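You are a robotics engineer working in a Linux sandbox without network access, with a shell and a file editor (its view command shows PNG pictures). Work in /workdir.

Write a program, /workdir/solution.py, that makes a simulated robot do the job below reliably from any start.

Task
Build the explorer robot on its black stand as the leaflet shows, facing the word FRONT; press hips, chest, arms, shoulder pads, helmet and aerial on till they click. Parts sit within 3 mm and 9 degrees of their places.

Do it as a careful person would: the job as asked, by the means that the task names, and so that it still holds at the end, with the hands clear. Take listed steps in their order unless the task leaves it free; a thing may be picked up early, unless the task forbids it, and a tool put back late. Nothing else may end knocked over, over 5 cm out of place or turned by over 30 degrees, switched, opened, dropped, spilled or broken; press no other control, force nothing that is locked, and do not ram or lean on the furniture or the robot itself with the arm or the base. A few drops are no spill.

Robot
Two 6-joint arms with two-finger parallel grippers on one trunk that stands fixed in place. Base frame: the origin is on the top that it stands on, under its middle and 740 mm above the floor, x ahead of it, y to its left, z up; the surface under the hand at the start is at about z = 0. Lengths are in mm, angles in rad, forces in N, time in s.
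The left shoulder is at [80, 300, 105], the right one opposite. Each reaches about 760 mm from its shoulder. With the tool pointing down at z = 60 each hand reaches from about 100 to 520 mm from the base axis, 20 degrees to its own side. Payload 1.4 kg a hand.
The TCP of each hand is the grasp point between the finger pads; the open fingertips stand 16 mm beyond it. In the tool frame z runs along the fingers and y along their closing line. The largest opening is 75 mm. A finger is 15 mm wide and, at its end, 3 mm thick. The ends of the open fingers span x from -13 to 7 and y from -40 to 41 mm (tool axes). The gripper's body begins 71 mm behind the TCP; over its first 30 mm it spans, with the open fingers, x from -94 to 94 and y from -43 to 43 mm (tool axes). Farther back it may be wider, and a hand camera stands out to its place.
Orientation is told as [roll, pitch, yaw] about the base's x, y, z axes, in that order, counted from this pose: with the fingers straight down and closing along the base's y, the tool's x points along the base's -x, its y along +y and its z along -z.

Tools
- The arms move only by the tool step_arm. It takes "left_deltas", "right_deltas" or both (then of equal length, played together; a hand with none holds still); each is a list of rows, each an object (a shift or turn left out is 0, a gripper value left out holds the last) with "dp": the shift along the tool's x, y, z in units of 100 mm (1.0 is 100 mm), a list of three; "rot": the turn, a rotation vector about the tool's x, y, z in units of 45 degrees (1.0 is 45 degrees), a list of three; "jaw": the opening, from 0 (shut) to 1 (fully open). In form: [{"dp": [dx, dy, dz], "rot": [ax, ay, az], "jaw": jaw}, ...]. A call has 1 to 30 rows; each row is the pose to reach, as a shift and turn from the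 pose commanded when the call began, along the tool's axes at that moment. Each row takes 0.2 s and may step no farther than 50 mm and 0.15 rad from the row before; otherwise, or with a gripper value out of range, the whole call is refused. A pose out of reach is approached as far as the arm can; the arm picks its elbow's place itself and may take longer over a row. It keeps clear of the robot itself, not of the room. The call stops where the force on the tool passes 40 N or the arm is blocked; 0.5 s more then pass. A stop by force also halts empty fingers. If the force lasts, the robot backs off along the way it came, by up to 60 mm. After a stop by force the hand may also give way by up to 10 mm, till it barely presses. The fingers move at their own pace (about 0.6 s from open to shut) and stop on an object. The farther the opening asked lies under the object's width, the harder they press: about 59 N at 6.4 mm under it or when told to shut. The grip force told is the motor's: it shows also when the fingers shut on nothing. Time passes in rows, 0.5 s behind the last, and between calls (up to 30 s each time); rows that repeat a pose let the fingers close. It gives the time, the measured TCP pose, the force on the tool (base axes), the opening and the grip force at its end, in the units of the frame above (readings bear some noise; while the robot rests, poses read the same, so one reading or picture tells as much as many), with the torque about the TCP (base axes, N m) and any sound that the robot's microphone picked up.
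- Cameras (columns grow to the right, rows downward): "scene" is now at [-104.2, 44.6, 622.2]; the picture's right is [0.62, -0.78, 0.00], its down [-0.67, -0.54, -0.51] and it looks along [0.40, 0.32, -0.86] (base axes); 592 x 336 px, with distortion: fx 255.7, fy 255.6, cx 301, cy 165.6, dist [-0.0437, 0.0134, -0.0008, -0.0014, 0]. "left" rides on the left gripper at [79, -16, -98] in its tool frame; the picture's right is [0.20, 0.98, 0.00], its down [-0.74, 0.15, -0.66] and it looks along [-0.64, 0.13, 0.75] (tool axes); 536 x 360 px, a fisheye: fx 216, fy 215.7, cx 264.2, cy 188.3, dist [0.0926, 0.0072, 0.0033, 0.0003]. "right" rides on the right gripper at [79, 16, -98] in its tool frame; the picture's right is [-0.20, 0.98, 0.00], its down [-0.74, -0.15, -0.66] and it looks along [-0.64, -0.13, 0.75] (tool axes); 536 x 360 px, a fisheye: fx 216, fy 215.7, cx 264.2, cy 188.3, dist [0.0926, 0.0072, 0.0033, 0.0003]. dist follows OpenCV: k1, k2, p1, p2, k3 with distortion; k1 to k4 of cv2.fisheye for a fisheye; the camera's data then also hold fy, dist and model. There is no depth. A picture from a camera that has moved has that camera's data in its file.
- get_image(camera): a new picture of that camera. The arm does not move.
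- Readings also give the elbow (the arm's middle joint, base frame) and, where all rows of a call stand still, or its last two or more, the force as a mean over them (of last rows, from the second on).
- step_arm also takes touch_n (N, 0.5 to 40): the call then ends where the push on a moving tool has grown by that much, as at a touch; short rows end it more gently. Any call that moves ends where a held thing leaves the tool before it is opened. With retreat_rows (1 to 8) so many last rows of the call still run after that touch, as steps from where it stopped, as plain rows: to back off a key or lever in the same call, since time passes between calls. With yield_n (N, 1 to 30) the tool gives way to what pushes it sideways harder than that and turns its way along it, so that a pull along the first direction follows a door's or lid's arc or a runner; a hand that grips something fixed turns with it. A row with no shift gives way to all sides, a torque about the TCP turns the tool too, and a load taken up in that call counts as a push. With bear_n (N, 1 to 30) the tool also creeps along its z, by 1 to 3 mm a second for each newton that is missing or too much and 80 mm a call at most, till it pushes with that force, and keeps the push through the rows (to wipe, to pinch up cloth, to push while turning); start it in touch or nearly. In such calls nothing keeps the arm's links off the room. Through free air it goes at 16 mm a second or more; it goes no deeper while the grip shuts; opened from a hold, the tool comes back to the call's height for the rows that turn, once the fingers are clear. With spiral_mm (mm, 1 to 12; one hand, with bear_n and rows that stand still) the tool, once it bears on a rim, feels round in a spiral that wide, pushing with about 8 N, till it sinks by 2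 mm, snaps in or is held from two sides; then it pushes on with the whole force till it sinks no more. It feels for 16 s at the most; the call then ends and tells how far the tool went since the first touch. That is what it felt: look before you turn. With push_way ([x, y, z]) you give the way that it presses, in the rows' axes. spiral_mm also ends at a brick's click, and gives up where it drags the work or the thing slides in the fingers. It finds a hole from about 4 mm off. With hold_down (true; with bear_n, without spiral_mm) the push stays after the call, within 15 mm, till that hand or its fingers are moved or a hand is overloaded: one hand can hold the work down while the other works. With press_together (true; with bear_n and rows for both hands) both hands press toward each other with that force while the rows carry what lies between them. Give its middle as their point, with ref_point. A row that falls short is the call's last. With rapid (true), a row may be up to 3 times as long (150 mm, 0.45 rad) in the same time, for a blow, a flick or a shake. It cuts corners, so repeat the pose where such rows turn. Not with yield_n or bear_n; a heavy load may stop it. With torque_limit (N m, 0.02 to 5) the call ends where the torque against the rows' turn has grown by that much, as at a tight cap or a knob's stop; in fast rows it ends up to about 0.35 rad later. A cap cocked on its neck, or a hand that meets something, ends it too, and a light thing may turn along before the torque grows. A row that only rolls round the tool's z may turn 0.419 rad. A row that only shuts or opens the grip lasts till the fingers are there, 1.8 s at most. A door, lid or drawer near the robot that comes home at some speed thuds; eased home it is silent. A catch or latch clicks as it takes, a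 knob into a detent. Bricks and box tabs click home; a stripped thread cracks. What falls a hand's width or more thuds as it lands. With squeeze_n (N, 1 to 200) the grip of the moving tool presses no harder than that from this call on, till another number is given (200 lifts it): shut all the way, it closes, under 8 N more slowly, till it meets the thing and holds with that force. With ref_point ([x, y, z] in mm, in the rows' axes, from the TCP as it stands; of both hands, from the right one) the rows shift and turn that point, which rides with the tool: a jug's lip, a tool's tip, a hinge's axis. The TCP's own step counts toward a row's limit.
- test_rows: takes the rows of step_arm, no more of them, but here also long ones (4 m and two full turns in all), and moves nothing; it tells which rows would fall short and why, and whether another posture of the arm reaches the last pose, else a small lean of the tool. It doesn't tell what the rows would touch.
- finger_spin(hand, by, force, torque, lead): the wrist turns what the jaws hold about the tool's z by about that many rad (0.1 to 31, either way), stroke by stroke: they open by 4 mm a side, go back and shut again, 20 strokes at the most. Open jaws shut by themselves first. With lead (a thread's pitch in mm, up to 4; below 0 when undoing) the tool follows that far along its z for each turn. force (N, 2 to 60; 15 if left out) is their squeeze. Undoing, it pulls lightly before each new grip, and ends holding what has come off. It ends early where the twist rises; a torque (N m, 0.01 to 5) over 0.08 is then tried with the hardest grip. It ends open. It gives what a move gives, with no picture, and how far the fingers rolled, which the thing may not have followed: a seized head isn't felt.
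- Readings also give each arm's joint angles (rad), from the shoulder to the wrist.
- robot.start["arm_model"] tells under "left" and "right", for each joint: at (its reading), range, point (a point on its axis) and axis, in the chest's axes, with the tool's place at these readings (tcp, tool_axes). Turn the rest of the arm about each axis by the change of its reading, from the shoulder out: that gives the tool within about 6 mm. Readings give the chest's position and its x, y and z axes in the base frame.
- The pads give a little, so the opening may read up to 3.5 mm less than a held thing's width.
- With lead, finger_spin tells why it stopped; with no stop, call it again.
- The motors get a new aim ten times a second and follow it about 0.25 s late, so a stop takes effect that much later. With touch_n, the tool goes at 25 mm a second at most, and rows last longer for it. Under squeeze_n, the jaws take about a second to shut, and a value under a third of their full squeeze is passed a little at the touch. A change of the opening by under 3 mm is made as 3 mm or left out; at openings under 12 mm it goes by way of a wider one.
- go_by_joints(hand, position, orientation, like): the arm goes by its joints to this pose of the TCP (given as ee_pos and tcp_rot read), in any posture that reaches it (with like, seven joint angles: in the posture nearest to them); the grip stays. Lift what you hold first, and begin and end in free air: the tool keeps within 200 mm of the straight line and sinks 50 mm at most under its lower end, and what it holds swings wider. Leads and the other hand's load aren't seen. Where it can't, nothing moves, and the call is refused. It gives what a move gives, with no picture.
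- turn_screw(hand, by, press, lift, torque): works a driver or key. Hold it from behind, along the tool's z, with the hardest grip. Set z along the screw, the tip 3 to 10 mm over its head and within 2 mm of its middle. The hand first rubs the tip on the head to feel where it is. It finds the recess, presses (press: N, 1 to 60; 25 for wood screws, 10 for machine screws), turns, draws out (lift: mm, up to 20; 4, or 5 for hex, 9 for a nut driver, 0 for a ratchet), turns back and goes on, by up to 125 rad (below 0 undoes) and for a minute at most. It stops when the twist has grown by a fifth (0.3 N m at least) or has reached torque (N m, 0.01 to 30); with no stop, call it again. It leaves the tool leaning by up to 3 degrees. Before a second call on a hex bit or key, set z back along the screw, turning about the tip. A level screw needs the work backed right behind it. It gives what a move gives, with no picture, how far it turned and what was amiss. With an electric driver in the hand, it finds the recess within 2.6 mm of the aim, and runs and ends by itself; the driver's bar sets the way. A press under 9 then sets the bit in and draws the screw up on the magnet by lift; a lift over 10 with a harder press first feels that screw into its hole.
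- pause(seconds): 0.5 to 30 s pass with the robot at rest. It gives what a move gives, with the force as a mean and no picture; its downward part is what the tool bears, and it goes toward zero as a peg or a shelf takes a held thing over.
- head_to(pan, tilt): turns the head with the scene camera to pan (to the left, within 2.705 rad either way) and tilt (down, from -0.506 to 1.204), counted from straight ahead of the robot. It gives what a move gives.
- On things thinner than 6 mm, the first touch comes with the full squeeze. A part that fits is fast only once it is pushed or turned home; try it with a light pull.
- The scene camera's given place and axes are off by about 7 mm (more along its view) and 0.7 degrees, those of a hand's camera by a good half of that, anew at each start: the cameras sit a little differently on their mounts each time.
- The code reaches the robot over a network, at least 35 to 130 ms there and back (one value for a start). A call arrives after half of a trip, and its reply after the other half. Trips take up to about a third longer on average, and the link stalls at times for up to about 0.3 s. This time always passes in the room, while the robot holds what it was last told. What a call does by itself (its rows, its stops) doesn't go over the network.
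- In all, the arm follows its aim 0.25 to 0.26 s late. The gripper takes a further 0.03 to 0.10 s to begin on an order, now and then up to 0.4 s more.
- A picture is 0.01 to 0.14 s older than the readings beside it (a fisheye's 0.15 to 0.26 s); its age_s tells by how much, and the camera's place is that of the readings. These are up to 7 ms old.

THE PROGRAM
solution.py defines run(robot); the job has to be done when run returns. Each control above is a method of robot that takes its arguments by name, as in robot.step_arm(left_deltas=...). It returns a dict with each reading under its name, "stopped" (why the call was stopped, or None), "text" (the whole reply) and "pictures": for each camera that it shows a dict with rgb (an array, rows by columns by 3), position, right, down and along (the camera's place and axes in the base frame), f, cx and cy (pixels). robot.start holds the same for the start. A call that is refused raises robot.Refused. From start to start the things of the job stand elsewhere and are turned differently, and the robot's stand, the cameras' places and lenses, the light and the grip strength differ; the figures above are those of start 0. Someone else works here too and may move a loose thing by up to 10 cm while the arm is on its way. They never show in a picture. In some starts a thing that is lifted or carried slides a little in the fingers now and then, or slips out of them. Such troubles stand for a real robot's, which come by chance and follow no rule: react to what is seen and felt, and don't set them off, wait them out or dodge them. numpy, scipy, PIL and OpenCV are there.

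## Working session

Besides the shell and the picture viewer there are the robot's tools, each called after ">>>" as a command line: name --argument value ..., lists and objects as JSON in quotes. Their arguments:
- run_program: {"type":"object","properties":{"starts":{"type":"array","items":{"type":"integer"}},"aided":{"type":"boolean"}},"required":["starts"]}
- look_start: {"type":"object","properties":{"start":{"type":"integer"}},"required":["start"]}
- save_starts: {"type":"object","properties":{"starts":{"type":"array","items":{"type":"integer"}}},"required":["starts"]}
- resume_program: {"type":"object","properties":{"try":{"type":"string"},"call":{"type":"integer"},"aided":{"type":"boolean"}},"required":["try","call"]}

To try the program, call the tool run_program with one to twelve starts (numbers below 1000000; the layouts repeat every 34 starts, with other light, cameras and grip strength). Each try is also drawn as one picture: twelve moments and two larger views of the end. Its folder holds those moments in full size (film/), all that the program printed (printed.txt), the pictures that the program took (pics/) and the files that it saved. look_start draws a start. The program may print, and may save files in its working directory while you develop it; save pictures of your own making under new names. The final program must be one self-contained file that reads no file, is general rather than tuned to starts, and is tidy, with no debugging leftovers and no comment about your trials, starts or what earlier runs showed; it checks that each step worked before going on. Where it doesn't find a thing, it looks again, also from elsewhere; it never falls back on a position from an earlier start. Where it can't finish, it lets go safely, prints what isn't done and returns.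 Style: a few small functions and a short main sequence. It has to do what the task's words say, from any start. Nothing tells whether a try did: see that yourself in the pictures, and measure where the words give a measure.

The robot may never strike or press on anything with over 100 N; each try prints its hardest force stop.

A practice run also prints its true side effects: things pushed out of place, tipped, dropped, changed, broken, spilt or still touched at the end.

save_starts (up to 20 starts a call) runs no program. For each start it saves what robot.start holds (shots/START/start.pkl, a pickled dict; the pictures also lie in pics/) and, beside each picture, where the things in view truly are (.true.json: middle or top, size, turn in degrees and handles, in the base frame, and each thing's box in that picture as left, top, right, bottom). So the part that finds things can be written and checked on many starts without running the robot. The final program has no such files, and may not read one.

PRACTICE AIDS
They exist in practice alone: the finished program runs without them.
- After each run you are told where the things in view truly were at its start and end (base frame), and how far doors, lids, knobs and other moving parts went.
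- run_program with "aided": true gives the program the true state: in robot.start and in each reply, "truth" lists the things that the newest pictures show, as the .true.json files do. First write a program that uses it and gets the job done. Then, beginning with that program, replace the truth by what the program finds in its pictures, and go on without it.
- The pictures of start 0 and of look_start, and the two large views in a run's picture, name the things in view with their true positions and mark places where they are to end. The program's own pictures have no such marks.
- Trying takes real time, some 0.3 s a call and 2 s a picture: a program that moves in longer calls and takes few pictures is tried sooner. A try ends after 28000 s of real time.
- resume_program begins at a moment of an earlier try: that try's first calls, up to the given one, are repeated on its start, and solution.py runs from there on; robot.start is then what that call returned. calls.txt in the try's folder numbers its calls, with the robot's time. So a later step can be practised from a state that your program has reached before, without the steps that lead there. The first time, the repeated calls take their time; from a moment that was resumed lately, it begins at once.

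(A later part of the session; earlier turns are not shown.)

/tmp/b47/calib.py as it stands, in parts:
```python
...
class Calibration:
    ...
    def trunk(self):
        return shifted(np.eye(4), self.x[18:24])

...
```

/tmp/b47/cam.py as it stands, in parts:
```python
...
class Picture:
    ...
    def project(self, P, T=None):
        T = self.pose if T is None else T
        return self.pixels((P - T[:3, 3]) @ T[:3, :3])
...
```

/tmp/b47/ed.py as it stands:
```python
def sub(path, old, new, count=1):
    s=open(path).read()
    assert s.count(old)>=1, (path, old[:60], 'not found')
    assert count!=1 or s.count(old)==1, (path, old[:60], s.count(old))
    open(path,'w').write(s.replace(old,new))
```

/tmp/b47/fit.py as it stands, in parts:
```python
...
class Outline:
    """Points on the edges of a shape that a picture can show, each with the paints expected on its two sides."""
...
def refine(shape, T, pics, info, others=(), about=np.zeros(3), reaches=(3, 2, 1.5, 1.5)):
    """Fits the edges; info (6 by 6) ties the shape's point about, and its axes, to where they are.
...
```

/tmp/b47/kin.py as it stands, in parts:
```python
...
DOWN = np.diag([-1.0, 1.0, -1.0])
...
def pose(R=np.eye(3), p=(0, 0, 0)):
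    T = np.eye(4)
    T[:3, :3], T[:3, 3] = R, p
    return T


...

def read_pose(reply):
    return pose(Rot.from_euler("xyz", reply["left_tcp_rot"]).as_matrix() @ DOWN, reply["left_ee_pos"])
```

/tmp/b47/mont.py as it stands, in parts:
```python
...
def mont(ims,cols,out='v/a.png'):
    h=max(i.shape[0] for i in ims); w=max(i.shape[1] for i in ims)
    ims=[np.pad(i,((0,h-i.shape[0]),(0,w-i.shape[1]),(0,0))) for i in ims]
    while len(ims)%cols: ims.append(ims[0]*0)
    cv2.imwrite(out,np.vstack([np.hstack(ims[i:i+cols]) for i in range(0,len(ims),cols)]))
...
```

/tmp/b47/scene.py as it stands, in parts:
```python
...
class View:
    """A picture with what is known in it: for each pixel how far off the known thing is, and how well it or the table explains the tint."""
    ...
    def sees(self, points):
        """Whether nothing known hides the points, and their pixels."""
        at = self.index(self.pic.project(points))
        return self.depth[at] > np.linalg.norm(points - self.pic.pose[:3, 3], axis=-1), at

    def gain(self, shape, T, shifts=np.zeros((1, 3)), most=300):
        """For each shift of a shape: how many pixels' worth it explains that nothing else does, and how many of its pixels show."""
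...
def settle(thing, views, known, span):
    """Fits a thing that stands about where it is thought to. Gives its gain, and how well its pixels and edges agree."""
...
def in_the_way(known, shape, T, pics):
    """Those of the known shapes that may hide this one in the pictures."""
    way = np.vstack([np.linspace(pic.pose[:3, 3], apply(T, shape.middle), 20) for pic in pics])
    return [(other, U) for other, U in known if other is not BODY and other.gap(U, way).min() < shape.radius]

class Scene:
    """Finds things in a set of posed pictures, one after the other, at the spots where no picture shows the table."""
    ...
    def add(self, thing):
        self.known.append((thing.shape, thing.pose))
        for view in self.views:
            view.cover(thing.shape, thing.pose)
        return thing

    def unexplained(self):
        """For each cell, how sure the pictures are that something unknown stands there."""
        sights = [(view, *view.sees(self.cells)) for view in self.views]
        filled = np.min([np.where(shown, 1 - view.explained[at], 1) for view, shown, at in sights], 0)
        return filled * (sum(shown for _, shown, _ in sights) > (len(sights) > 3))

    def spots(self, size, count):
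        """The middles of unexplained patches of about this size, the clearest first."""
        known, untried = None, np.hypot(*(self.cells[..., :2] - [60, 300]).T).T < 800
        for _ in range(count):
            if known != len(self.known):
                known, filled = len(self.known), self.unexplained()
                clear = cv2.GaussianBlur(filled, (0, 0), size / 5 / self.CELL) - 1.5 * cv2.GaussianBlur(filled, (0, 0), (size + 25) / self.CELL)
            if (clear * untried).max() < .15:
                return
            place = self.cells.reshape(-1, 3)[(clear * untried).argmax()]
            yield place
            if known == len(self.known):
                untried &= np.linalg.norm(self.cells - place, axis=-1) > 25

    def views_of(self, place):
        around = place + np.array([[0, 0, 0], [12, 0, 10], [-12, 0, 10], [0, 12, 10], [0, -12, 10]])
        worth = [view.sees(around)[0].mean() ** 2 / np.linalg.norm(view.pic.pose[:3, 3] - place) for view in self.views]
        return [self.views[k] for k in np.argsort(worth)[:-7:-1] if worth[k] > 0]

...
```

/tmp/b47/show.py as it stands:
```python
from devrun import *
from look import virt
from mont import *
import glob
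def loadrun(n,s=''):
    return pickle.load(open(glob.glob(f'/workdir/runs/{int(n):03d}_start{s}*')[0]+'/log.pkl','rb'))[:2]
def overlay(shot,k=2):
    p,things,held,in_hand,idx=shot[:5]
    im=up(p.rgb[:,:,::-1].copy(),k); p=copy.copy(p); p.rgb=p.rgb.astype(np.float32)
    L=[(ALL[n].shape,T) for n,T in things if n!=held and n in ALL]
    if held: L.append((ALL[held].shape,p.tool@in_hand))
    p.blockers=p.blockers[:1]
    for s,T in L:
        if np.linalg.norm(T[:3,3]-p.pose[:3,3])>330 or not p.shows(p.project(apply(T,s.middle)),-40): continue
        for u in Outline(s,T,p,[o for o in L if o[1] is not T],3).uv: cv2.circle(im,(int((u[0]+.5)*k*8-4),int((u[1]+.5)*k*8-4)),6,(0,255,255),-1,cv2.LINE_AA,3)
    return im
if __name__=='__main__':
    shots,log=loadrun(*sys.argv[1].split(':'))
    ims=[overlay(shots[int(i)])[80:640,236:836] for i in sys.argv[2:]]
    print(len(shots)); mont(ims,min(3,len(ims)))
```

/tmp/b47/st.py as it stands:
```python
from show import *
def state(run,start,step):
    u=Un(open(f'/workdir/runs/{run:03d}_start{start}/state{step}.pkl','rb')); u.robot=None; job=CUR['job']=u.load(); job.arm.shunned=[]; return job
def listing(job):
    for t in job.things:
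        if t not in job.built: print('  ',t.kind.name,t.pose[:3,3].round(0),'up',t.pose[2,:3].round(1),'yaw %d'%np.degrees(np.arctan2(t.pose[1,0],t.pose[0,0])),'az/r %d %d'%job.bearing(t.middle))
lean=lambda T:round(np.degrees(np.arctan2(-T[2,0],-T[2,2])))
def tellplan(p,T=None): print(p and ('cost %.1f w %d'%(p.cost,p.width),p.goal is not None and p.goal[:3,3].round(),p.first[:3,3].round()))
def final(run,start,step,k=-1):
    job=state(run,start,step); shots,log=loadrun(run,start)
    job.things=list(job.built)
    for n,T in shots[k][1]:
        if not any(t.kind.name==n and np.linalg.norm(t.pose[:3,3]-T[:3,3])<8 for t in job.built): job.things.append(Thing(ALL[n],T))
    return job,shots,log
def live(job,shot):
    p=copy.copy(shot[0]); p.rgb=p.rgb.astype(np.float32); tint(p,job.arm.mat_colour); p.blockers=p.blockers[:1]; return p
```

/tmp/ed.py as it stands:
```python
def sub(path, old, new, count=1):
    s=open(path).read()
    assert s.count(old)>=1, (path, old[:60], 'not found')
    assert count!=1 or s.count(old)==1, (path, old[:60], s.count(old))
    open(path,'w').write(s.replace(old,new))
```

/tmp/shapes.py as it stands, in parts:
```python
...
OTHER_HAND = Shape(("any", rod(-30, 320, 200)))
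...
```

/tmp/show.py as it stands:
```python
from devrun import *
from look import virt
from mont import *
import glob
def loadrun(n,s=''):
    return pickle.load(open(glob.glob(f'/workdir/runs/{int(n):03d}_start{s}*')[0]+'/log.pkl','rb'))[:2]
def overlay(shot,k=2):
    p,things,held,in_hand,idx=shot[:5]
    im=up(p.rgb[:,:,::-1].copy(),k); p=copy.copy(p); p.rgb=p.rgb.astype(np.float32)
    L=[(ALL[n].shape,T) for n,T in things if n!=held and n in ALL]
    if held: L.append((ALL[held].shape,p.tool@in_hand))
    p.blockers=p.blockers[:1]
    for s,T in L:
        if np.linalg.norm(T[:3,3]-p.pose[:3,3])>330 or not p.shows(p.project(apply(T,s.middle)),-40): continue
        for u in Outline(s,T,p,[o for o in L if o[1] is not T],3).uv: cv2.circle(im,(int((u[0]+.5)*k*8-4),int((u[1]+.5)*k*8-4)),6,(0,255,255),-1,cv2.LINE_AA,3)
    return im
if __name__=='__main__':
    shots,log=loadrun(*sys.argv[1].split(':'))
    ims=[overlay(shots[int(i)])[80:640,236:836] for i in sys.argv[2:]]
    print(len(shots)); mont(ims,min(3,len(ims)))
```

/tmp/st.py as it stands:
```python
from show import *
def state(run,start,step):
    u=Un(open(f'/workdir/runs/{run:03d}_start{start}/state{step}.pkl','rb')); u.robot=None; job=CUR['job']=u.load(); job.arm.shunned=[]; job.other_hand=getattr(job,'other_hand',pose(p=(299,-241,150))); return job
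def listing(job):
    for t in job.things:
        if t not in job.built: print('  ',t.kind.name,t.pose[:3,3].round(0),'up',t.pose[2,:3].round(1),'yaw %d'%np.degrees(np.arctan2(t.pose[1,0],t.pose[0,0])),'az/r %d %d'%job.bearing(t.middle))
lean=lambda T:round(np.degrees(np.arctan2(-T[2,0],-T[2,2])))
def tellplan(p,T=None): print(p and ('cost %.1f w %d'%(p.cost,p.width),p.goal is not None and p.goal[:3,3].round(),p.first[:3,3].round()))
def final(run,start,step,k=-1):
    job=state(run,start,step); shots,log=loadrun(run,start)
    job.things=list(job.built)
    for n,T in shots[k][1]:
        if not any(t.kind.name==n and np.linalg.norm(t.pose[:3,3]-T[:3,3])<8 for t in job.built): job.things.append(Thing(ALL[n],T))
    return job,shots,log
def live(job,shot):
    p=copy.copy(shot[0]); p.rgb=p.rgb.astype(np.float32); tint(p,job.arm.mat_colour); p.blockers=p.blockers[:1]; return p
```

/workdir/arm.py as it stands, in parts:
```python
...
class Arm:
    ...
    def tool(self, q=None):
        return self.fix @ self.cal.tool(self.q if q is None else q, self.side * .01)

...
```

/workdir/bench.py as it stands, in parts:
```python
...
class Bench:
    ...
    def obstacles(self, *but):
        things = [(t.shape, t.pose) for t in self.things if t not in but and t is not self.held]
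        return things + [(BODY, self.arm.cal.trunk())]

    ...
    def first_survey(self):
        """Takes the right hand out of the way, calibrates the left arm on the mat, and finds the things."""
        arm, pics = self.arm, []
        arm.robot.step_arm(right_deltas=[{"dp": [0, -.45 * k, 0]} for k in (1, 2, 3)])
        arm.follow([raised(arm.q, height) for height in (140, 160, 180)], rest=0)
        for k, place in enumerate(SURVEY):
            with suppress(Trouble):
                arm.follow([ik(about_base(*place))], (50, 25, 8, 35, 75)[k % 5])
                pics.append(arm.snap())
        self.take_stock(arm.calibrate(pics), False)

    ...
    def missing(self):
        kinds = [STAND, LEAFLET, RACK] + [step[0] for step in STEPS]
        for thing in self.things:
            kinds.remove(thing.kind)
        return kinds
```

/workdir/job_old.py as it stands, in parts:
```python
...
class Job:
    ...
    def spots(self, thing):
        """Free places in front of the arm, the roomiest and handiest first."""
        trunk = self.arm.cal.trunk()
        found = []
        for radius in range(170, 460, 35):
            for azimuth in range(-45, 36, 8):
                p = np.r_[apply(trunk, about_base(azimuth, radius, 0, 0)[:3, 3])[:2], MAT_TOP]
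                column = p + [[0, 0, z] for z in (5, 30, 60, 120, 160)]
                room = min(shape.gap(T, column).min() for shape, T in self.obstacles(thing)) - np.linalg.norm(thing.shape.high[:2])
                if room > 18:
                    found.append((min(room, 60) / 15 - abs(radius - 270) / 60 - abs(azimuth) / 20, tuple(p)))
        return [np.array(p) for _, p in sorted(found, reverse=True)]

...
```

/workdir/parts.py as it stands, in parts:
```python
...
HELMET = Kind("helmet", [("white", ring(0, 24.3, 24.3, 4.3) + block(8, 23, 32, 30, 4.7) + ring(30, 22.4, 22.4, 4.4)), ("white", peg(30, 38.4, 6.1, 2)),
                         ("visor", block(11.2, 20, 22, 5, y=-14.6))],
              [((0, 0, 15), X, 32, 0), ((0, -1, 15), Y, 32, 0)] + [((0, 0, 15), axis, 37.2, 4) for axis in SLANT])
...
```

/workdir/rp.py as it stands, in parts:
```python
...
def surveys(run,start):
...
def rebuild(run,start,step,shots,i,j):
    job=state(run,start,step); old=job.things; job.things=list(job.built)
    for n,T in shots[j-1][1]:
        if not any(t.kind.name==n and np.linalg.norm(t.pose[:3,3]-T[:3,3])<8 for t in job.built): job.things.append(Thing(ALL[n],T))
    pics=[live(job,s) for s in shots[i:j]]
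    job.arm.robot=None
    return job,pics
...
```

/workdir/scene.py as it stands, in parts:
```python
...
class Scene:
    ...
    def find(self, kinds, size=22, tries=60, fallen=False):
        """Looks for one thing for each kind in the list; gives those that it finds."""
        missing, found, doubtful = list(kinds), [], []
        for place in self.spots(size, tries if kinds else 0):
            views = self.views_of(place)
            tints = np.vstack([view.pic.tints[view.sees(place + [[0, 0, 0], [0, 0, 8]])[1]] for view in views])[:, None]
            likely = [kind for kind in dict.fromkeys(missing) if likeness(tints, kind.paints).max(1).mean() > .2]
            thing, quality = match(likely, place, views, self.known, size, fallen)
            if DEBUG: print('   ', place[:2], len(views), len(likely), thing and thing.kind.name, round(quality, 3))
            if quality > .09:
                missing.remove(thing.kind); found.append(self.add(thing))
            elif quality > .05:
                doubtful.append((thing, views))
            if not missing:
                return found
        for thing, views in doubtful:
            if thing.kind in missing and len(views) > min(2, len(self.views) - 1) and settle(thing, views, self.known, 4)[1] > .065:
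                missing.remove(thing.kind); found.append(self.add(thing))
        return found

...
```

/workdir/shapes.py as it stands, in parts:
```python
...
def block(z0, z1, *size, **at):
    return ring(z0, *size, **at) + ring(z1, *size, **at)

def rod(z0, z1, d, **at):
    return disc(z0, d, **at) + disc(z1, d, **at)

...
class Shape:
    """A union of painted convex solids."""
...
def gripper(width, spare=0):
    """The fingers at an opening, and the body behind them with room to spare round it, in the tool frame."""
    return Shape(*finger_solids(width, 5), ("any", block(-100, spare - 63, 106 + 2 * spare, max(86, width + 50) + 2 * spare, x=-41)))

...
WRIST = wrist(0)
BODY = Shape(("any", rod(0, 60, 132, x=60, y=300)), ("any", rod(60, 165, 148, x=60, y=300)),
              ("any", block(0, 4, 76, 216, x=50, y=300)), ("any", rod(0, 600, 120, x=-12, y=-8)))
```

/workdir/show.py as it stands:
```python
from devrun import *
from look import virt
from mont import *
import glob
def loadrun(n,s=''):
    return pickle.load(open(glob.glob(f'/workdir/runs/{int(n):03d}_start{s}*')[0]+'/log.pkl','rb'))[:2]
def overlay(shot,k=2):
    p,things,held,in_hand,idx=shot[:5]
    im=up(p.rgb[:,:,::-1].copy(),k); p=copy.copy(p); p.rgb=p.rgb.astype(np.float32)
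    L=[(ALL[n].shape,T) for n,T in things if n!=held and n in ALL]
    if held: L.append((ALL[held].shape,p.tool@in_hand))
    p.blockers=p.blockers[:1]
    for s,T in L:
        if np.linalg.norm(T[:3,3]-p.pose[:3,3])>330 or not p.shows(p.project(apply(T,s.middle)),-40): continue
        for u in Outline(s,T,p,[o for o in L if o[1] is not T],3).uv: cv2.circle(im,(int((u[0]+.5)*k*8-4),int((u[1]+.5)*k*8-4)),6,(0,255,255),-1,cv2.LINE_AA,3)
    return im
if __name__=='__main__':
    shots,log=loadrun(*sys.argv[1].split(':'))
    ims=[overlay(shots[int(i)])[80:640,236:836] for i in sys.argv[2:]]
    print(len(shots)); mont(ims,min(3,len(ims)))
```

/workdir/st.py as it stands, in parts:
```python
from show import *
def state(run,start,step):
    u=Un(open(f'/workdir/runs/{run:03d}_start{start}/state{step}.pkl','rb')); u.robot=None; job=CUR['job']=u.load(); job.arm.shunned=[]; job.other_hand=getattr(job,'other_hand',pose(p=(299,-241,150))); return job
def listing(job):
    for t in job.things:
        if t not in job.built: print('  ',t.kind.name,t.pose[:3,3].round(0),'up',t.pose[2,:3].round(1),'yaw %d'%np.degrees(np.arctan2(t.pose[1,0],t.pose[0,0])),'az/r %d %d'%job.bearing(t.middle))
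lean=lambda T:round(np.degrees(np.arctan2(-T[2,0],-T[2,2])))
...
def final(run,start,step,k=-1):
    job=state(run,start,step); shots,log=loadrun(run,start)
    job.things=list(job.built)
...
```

View /workdir/v/a.png

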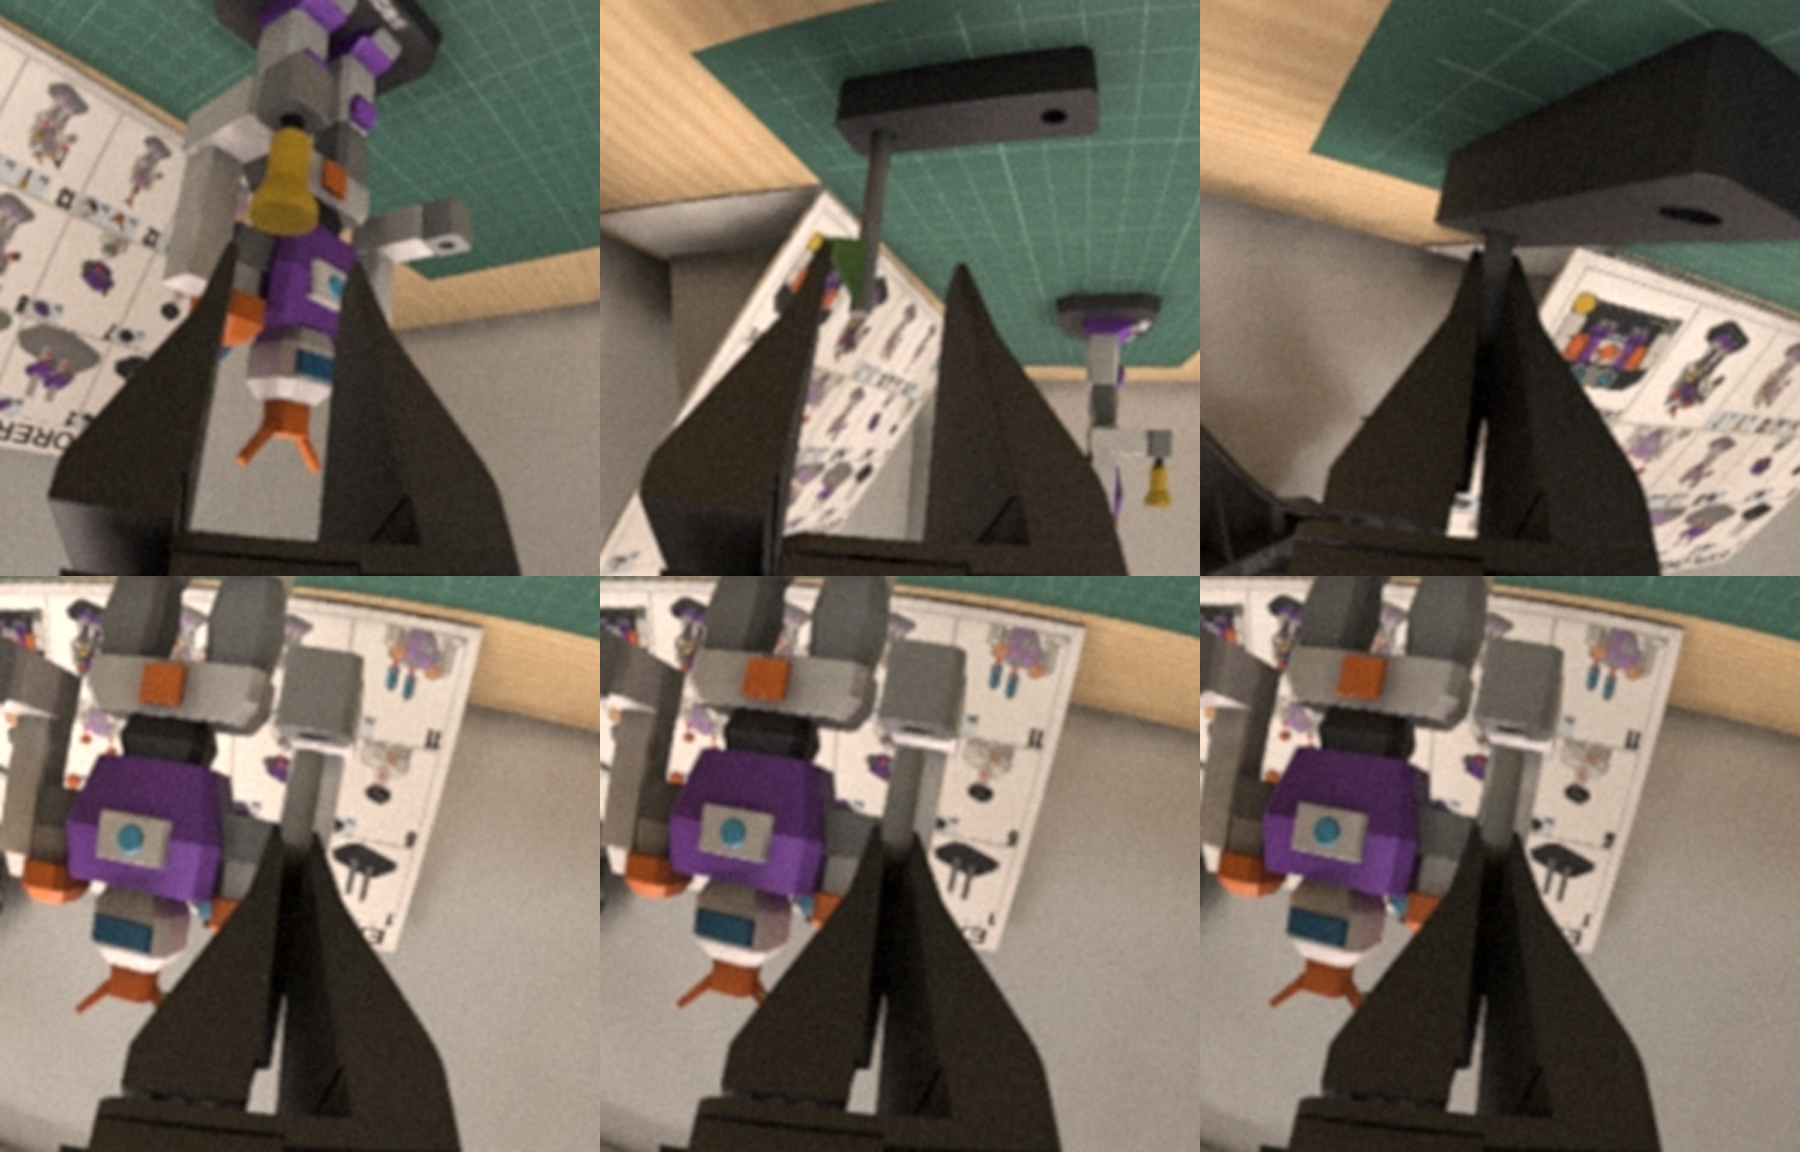

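```bash
cd /workdir; tar czf /tmp/bk_053.tgz *.py; cat > e1.py <<'E'
from ed import sub
# right arm
sub('kin.py','''def read_pose(reply):
    return pose(Rot.from_euler("xyz", reply["left_tcp_rot"]).as_matrix() @ DOWN, reply["left_ee_pos"])''',
'''def read_pose(reply, hand="left"):
    return pose(Rot.from_euler("xyz", reply[f"{hand}_tcp_rot"]).as_matrix() @ DOWN, reply[f"{hand}_ee_pos"])''')
sub('shapes.py','''BODY = Shape(("any", rod(0, 60, 132, x=60, y=300)), ("any", rod(60, 165, 148, x=60, y=300)),
              ("any", block(0, 4, 76, 216, x=50, y=300)), ("any", rod(0, 600, 120, x=-12, y=-8)))''',
'''OTHER_HAND = Shape(*[(paint, np.array(points) * [1, -1, 1]) for paint, points in gripper(75).solids + WRIST.solids])
BODY = Shape(*[("any", solid) for solid in (
    rod(0, 60, 132, x=60, y=300), rod(60, 165, 148, x=60, y=300), block(0, 4, 76, 216, x=50, y=300),
    rod(0, 165, 180, x=60, y=-300), block(0, 4, 130, 260, x=50, y=-300), rod(0, 600, 120, x=-12, y=-8))])''')
sub('bench.py','''        """Takes the right hand out of the way, calibrates the left arm on the mat, and finds the things."""
        arm, pics = self.arm, []
        arm.robot.step_arm(right_deltas=[{"dp": [0, -.45 * k, 0]} for k in (1, 2, 3)])
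''','''        """Calibrates the arm on the mat, and finds the things."""
        arm, pics = self.arm, []
''')
sub('bench.py','''        return things + [(BODY, self.arm.cal.trunk())]''','''        trunk = self.arm.cal.trunk()
        return things + [(OTHER_HAND, trunk @ read_pose(self.arm.reply, "right")), (BODY, trunk)]''')
# best of all spots
sub('scene.py','''        """Looks for one thing for each kind in the list; gives those that it finds."""''','''        """Looks for one thing for each kind in the list; gives those that it finds. A poor match counts only for want of a better."""''')
sub('scene.py','''            if quality > .09:
                missing.remove(thing.kind); found.append(self.add(thing))
            elif quality > .05:
                doubtful.append((thing, views))
            if not missing:
                return found
        for thing, views in doubtful:
            if thing.kind in missing and len(views) > min(2, len(self.views) - 1) and settle(thing, views, self.known, 4)[1] > .065:
                missing.remove(thing.kind); found.append(self.add(thing))
        return found''','''            if quality > (.17 if fallen else .09):
                missing.remove(thing.kind)
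                found.append(self.add(thing))
            elif quality > .05:
                doubtful.append((quality * min(len(views), 4), thing, views))
            if not missing:
                return found
        for _, thing, views in sorted(doubtful, key=lambda option: -option[0]):
            if thing.kind in missing and len(views) > min(2, len(self.views) - 1) and settle(thing, views, self.known, 4)[1] > .065:
                missing.remove(thing.kind)
                found.append(self.add(thing))
        return found''')
E
python3 e1.py; (python3 rp.py -d 53:15 53:17 > /tmp/a.txt 2>&1 &  python3 rp.py -d 52:13 52:14 51:10 51:12 > /tmp/b.txt 2>&1; wait); cat /tmp/a.txt /tmp/b.txt | awk '/confirm/{if($NF<0.12) printf "%s %s %s; ",$2,$3,$4; next}{print}' | cut -c1-200
```

```text
53:15 [(2, 12, 27), (6, 53, 67), (9, 90, 105), (13, 155, 169), (13, 169, 182), (13, 182, 196), (13, 196, 210), (13, 210, 224), (13, 224, 238), (13, 238, 252), (13, 252, 266), (13, 266, 279)]
 survey 0 step 2 missing []
shin -0.01 ; right arm 0.107; helmet 0.09 ;     shin -0.009
    [333. 198.] 6 1 shin 0.274
found 23 missing [] [('shin', 323.0, 204.0, [0.0, 0.0, 1.0])]
  t 18
 survey 1 step 6 missing ['hips']
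right arm 0.095; helmet 0.09 ;     hips -0.027
    [414. 519.] 6 1 hips 0.287
found 23 missing [] [('hips', 418.0, 526.0, [0.0, 0.0, 1.0])]
  t 13
 survey 2 step 9 missing []
helmet -0.018 ;     [636. 621.] 6 1 helmet 0.208
found 23 missing [] [('helmet', 620.0, 604.0, [0.0, -0.0, 1.0])]
  t 18
 survey 3 step 13 missing ['backpack']
tank -0.001 ;     backpack -0.028
    [468. -30.] 6 1 tank 0.232
    [381. -42.] 5 1 backpack 0.327
found 23 missing [] [('tank', 454.0, -2.0, [-0.8, 0.6, -0.0]), ('backpack', 378.0, -23.0, [-0.0, -0.0, 1.0])]
  t 13
53:17 [(3, 24, 38), (9, 110, 124), (13, 160, 174), (13, 174, 188), (13, 188, 202), (13, 202, 215), (13, 215, 229), (13, 229, 243), (13, 243, 257), (13, 257, 271), (13, 271, 285)]
 survey 0 step 3 missing ['shin']
    shin -0.013
    [534. 357.] 6 1 shin 0.377
found 23 missing [] [('shin', 525.0, 355.0, [-0.0, -1.0, -0.2])]
  t 16
 survey 1 step 9 missing ['helmet']
    [600. 261.] 5 1 helmet 0.258
found 23 missing [] [('helmet', 574.0, 255.0, [-0.8, -0.0, -0.6])]
  t 16
 survey 2 step 13 missing ['backpack']
tank 0.043 ;     backpack -0.024
    [306.  36.] 6 1 tank 0.305
    [348.  87.] 6 1 backpack 0.365
found 23 missing [] [('tank', 297.0, 57.0, [-0.8, 0.6, 0.0]), ('backpack', 349.0, 84.0, [-0.0, 0.0, -1.0])]
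  t 14
52:13 [(5, 32, 46), (11, 112, 125), (12, 136, 150), (12, 151, 165), (18, 205, 219), (18, 219, 233), (18, 233, 247), (18, 247, 261), (18, 261, 275), (18, 275, 289), (18, 289, 303), (18, 303, 317), (18,
 survey 0 step 5 missing ['thigh']
    thigh -0.015
    [609. 285.] 6 1 thigh 0.191
found 23 missing [] [('thigh', 605.0, 285.0, [0.0, 0.0, 1.0])]
  t 13
 survey 1 step 11 missing ['shoulder pad']
    shoulder pad -0.018
    [291.  15.] 6 1 shoulder pad 0.363
found 23 missing [] [('shoulder pad', 291.0, 15.0, [0.0, 0.0, 1.0])]
  t 11
 survey 2 step 12 missing []
found 23 missing [] []
  t 11
 survey 4 step 18 missing []
found 23 missing [] []
  t 11
52:14 [(4, 26, 40), (9, 97, 112), (10, 128, 142), (18, 207, 221), (18, 221, 235), (18, 235, 249), (18, 249, 262), (18, 262, 276), (18, 276, 290), (18, 290, 304), (18, 304, 318), (18, 318, 332)]
 survey 0 step 4 missing ['thigh']
    thigh -0.032
    [528. 153.] 6 1 thigh 0.259
found 23 missing [] [('thigh', 527.0, 159.0, [-0.0, -1.0, 0.1])]
  t 13
 survey 1 step 9 missing []
found 23 missing [] []
  t 13
 survey 2 step 10 missing []
found 23 missing [] []
  t 10
 survey 3 step 18 missing []
found 23 missing [] []
  t 8
51:10 [(9, 95, 109), (9, 109, 123)]
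 survey 0 step 9 missing []
stand 0.075 ; right arm 0.0;     right arm 0.136
found 23 missing [] [('right arm', 447.0, 281.0, [-0.0, 0.0, 1.0])]
  t 12
51:12 [(0, 0, 15), (6, 53, 68), (6, 76, 90), (6, 95, 109), (8, 134, 148), (9, 161, 175), (9, 178, 192), (9, 193, 207), (9, 210, 224), (9, 233, 247), (9, 254, 268), (9, 271, 285), (9, 288, 302), (9, 30
 survey 0 step 0 missing []
boot -0.009 ;     boot -0.016
    [ 498. -210.] 3 1 boot 0.004
    [204. 162.] 4 1 boot 0.289
found 23 missing [] [('boot', 194.0, 165.0, [0.0, 0.0, 1.0])]
  t 12
 survey 1 step 6 missing []
flag 0.108 ; helmet 0.029 ;     [ 501. -210.] 2 1 helmet 0.061
    [741. 495.] 6 1 helmet 0.05
    [717. 483.] 6 1 helmet 0.049
    [ 75. 513.] 2 1 None 0
    [411. 858.] 4 1 helmet 0.05
    [ 258. -135.] 4 1 None 0
    [774. 396.] 6 1 None 0
    [627. 357.] 6 1 None 0
    [ 87. 540.] 2 0 None 0
    [ 75. 159.] 2 1 None 0
    [ 228. -123.] 4 1 None 0
    [345. 231.] 6 1 None 0
    [738. 357.] 6 1 None 0
    [ 90. 111.] 2 1 None 0
    [549. 186.] 6 1 helmet -0.0
    [693. 312.] 6 1 None 0
    [195. 219.] 3 1 None 0
    [711. 330.] 6 1 None 0
    [513. 147.] 6 1 helmet -0.001
    [ 60. 534.] 2 0 None 0
    [102.  -3.] 3 1 None 0
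    [348. -42.] 6 1 helmet 0.0
    [531. 168.] 5 1 helmet -0.003
    [675. 291.] 6 1 None 0
    [624. 585.] 6 1 None 0
    [81. 18.] 3 1 None 0
    [393. 840.] 5 1 helmet 0.045
    [483. 117.] 5 1 helmet -0.0
    [132. -33.] 4 1 None 0
    [ 474. -210.] 3 1 helmet 0.058
    [435.  63.] 6 1 helmet -0.0
    [123. 144.] 2 1 None 0
    [171. 195.] 2 1 None 0
    [597. 237.] 6 1 helmet -0.002
    [657. 273.] 6 1 helmet 0.004
found 23 missing [] [('helmet', 467.0, -229.0, [0.0, -0.0, -1.0])]
  t 101
 survey 4 step 8 missing []
found 23 missing [] []
  t 7
 survey 5 step 9 missing []
stand 0.116 ; flag 0.119 ; found 23 missing [] []
  t 7
```

```bash
cd /workdir; cat > t93.py <<'E'
from rp import *
ims=[]
for run,start,k in (51,12,1),(53,15,3),(53,17,1),(53,18,0),(52,13,0),(52,14,0):
    shots,found=surveys(run,start); step,i,j=found[k]
    job,pics=rebuild(run,start,step,shots,i,j)
    job.things=[t for t in job.things if t.kind not in (HELMET,AERIAL,TANK,PAD)]
    sc=Scene(pics,job.obstacles()); f=sc.unexplained(); n=sum(v.sees(sc.cells)[0] for v in sc.views)
    im=np.dstack([np.minimum(n,6)*25,f*255,f*255]).astype(np.uint8)
    cv2.circle(im,(20,170),260,(0,0,255),1)
    ims.append(cv2.resize(im[::-1],None,fx=1.6,fy=1.6,interpolation=cv2.INTER_NEAREST))
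mont(ims,3)
E
python3 t93.py
```

```text
(no output)
```

View /workdir/v/a.png

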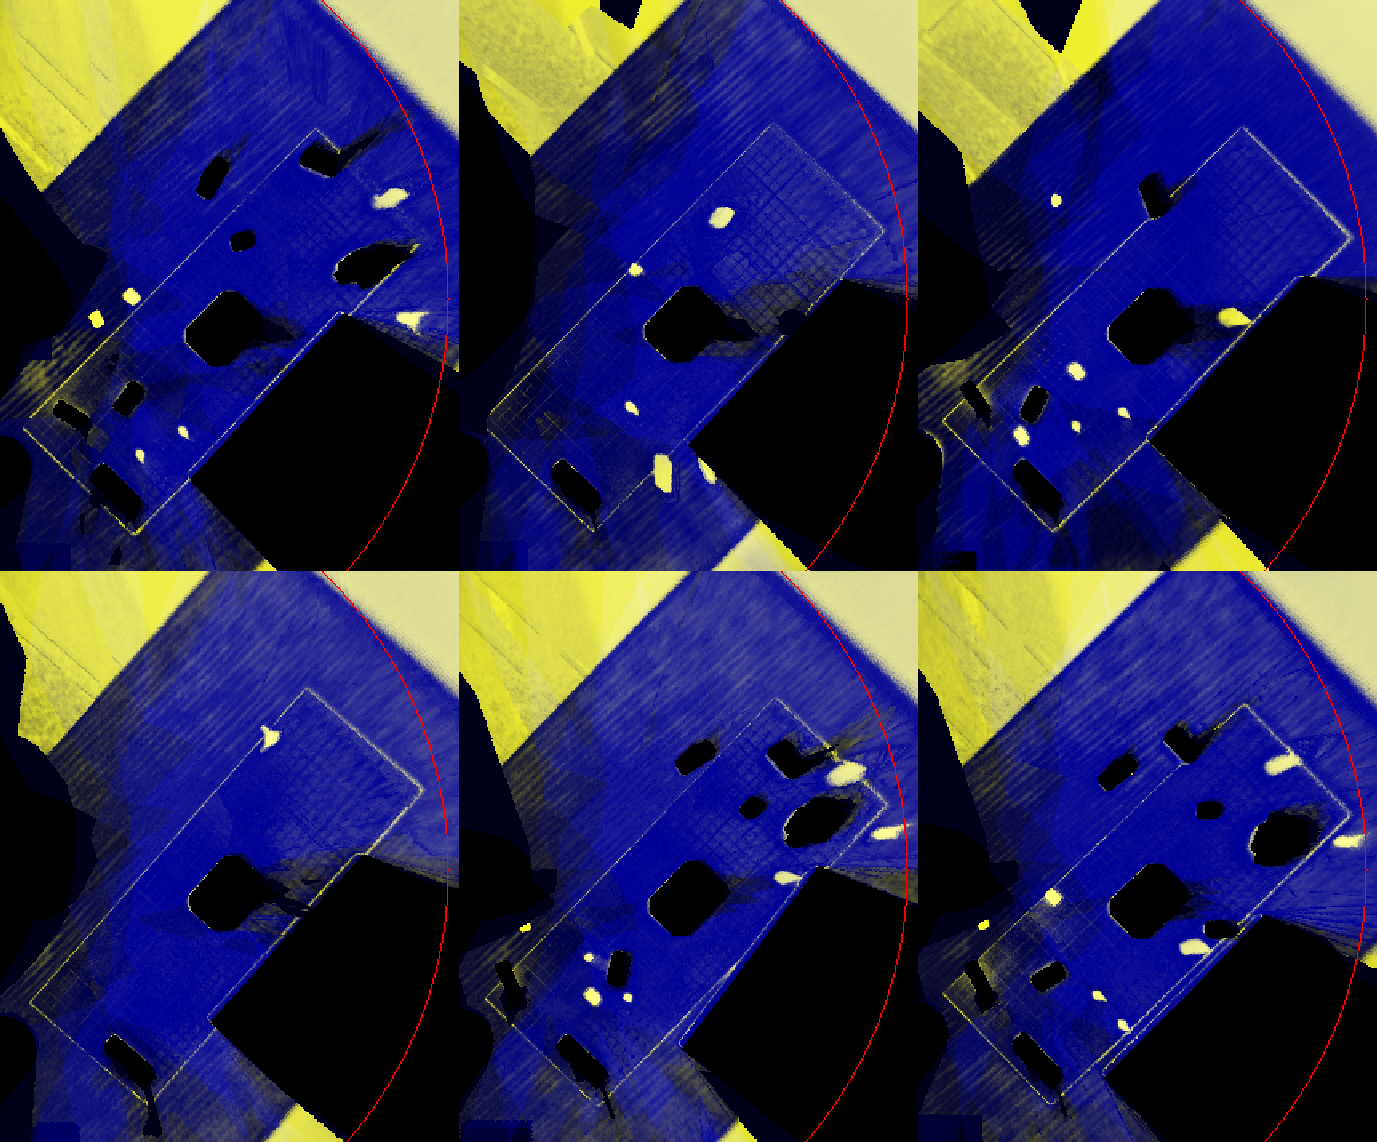

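```bash
cd /workdir; cat > e2.py <<'E'
from ed import sub
sub('scene.py','''    def spots(self, size, count):
        """The middles of unexplained patches of about this size, the clearest first."""
        known, untried = None, np.hypot(*(self.cells[..., :2] - [60, 300]).T).T < 780
''','''    def off_table(self):
        """The cells in and near the wide unexplained patches that run out of the map."""
        wide = cv2.morphologyEx(np.uint8(self.unexplained() > .55), cv2.MORPH_OPEN, np.ones((7, 7), np.uint8))
        patch = cv2.connectedComponents(wide)[1]
        outer = np.setdiff1d(np.r_[patch[0], patch[-1], patch[:, -1]], [0])
        return cv2.dilate(np.uint8(np.isin(patch, outer)), np.ones((9, 9), np.uint8)) > 0

    def spots(self, size, count):
        """The middles of unexplained patches of about this size, the clearest first."""
        known, untried = None, (np.linalg.norm(self.cells[..., :2] - BASE[:2], axis=-1) < 790) & ~self.off_table()
''')
E
python3 e2.py; ./pr.sh 51 "^6 " 12 "^7 " | head -40; cat > t94.py <<'E'
from rp import *
shots,found=surveys(51,12); step,i,j=found[1]
job,pics=rebuild(51,12,step,shots,i,j)
h=job.all(HELMET)[0]; print(h.pose[:3].round(1))
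sc=Scene(pics,job.obstacles(h)); vs=sc.views_of(h.middle); ims=[]
for v in vs:
    u=v.pic.project(h.middle).astype(int); print(np.linalg.norm(v.pic.pose[:3,3]-h.middle).round(), v.pic.info, v.pic.grid is not None)
    im=cv2.getRectSubPix(v.pic.rgb[:,:,::-1].astype(np.uint8),(60,60),tuple(map(float,u))); im=cv2.resize(im,None,fx=6,fy=6,interpolation=cv2.INTER_CUBIC)
    for w in Outline(h.shape,h.pose,v.pic,[],1).uv: cv2.circle(im,tuple(((w-u+30)*6).astype(int).tolist()),1,(0,255,255),-1)
    ims.append(im)
mont(ims,3)
E
python3 t94.py
```

```text
6 hips (call 168) wall 328 cpu 88
found 23 missing [] [('helmet', 733.0, 489.0, [0.0, -0.0, 1.0])]
 pinch helmet 7.2 tilt -0.14 tip z 14.0 37.88 32.2 by 126.0 miss [1.4 -1.2 3.8]
step 7: stopped in row 13 (left hand): the held thing left the tool; the commanded pose is now the measured one
found 23 missing [] []
found 23 missing [] [('helmet', 714.0, 483.0, [-0.0, -0.0, 1.0])]
 pinch helmet 2.25 tilt 0.0 tip z 8.0 32.57 32.3 by 70.0 miss [-1.6 0.8 -1.1]
found 23 missing [] [('helmet', 655.0, 466.0, [-0.0, 0.0, 1.0])]
 plan 2.4 w 32 lean 36.0
 other rest 0.14 0.14 [0 0 1]
 seen helmet 0.14 [0.3 0.2 0 0 0 -0.6]
 gripped -0.3 share 0.06 in hand [9.3 0.4 4.9 -1.6 0.8 -2.2]
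step 7: the helmet has shifted in the hand
found 23 missing [] []
 plan 1.4 w 38 lean 40.0
 other rest 0.12 0.13 [0 0 1]
 seen chest 0.12 [-0.5 0.2 0 0 0 -0.1]
 gripped -1.0 share 0.18 in hand [4.4 0.4 1.6 -1 0.6 -0.5]
 H 0.18 276.8
 other rest 0.13 0.13 [0 0 1]
 seen chest 0.13 [-0.9 -1.3 0 0 0 0.2]
found 23 missing [] [('aerial', 758.0, 263.0, [0.0, -0.0, 1.0])]
step 7: the aerial is out of reach
found 23 missing [] []
found 23 missing [] [('aerial', 758.0, 263.0, [-0.0, -0.0, 1.0])]
 pinch aerial 16.46 tilt -0.15 tip z 25.82 5.56 0.0 by 126.0 miss [-0.3 1.5 2.1]
found 23 missing [] [('aerial', 759.0, 263.0, [-0.0, -0.0, 1.0])]
found 23 missing [] [('aerial', 759.0, 263.0, [-0.0, -0.0, 1.0])]
 pinch aerial 15.26 tilt -0.58 tip z 16.0 5.06 0.0 by 126.0 miss [0.7 -0.3 -0.5]
found 23 missing [] [('aerial', 761.0, 263.0, [0.0, -0.0, 1.0])]
 plan 1.2 w 31.6 lean 28.0
 other rest 0.14 0.14 [0 0 1]
 seen hips 0.14 [0.2 0.1 0 0 0 0.5]
 gripped -0.6 share 0.23 in hand [-1 -0.1 1.1 0.4 0.1 0]
 H 0.31 155.8
 S 0.15 92.6 [-0.1 0.1 0.4] at [0.2 -0.5 19.4] rot [-0.1 -0.7 -0.3]
 H 0.28 155.8
 S 0.19 89.5 [-0.2 0.1 -0.4] at [1.9 -3.5 2.2] rot [-0.6 -0.5 0.4]
 engaged [-0.5 -1 -3.2] [-0.7 -1 -3.7] [-1.1 -0.4 3.4]
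 H 0.26 155.8
[[ -0.5   0.9   0.  732.8]
 [ -0.9  -0.5  -0.  488.9]
 [  0.   -0.    1.   -0. ]]
170.0 (np.float64(7.4498503914160334), np.float64(762.1090378848519)) True
386.0 (np.float64(2.434230077805927), np.float64(463.7930668656658)) True
388.0 (np.float64(27.183774375005193), np.float64(289.9305549218173)) True
496.0 (np.float64(4.761540414296608), np.float64(421.1361561039855)) True
520.0 (np.float64(1.0092462310865444), np.float64(584.4299998058234)) True
555.0 (np.float64(4.27990895220931), np.float64(399.3839684935592)) True
```

View /workdir/v/a.png

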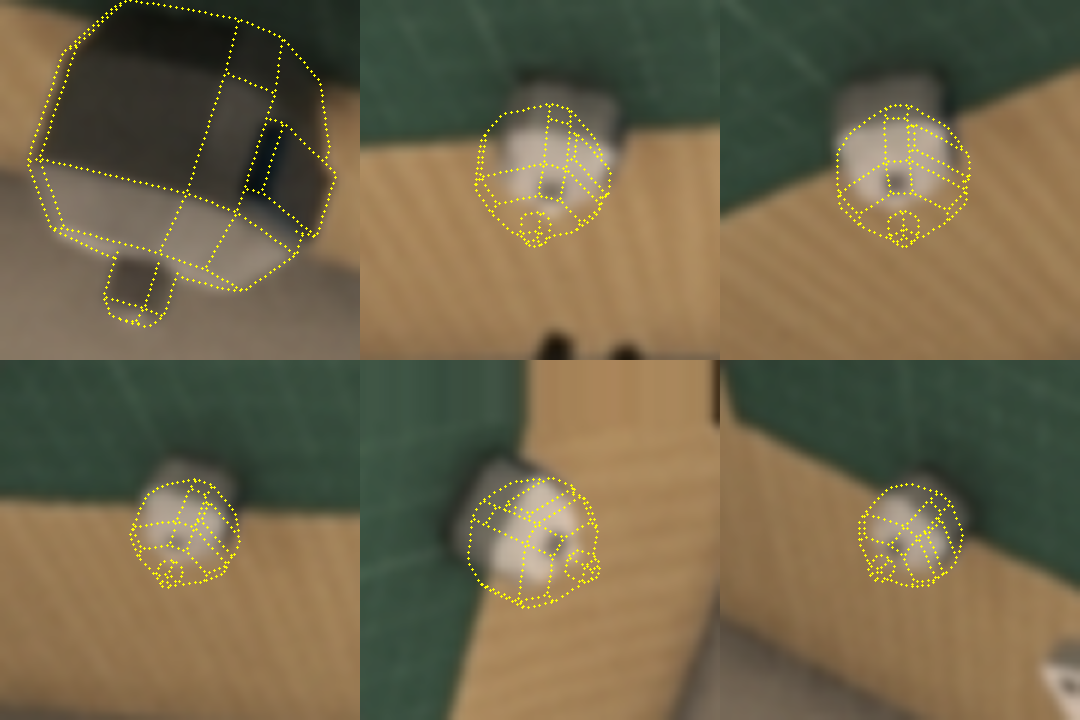

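```bash
cd /workdir; cat > t95.py <<'E'
from st import *
CLOTH=Shape(FLAG.shape.solids[1])
ims=[]
yaw=lambda T:np.degrees(np.arctan2(T[1,0],T[0,0]))
for run,start in (53,18),(40,11):
    shots,log=loadrun(run,start); job=state(run,start,19 if run==53 else 18)
    idx=[i for i,s in enumerate(shots) if s[2]=='flag']
    for i in [idx[0]-2,idx[0]-1,idx[0],idx[-1]+1]:
        p=live(job,shots[i]); T=next(T for n,T in shots[i][1] if n=='flag')
        if shots[i][2]: T=p.tool@shots[i][3]
        known=[(ALL[n].shape,U) for n,U in shots[i][1] if n!='flag']
        v=View(p,known); A=np.arange(-180,180,5); g=np.array([v.gain(CLOTH,T@pose(rz(np.radians(a))))[:,0] for a in A])
        k=g[:,0].argmax(); U=T@pose(rz(np.radians(A[k])))
        V,share,n=refine(FLAG.shape,U,[p],np.diag([3,3,3,1e4,1e4,30]),in_the_way(known,FLAG.shape,U,[p]))
        print(run,i,'was %.0f'%yaw(T),'best',A[k],g[k].round(),'-> %.1f'%yaw(V),round(share,2),g[::3,0].round().astype(int))
        s=list(shots[i]); s[1]=[('flag',V)]; s[2]=None; ims.append(overlay(s)[150:600,311:761])
mont(ims,4)
E
python3 t95.py
```

```text
53 195 was -132 best 0 [240. 310.] -> -130.6 0.23 [ -95 -169 -247 -312 -362 -388 -379 -325 -245 -126   -2   57  240   82  -97 -183 -220 -215 -169 -124  -49    3   -8  -23]
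53 196 was -131 best -45 [ 70. 417.] -> -174.6 0.16 [  10    3 -102 -162 -260 -302 -290 -199 -105   70   39  -17 -215 -276 -328 -340 -337 -273 -227 -117   -4    2    6   18]
53 197 was -132 best -40 [ 55. 368.] -> -173.6 0.29 [  13    3  -13  -54 -108 -193 -221 -184 -111   20   45    0 -168 -215 -265 -291 -290 -247 -184  -92  -10    0    1   11]
53 200 was -133 best -40 [119. 261.] -> -171.8 0.23 [ -43 -102 -169 -235 -281 -297 -282 -222 -101   75    9   -6 -168 -276 -355 -381 -380 -359 -323 -265 -174  -99  -21   -9]
40 150 was -134 best 5 [ 85. 231.] -> -131.8 0.25 [  -5 -107 -208 -285 -319 -307 -332 -349 -373 -333 -185  -21   75  -50 -204 -297 -306 -302 -278 -256 -242 -132  -22   15]
40 151 was -132 best 0 [ 68. 160.] -> -133.9 0.14 [  -3  -44    0    0    0  -21  -59  -92  -77 -168 -310 -167   68  -42  -37 -105  -98  -61  -34   -5    0    0    9   28]
40 152 was -133 best 0 [31. 93.] -> -133.5 0.22 [  16   -8  -42  -19    0   -1   -4  -13  -78 -195 -317 -124   31  -71  -57  -89  -83  -31  -10   -3    0    0    0    8]
40 155 was -133 best 0 [26. 65.] -> -133.1 0.12 [  -3  -87 -105 -120 -133 -160 -204 -227 -241 -246 -186  -29   26  -65 -127 -169 -201 -191 -150  -84  -53  -21  -16    6]
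```

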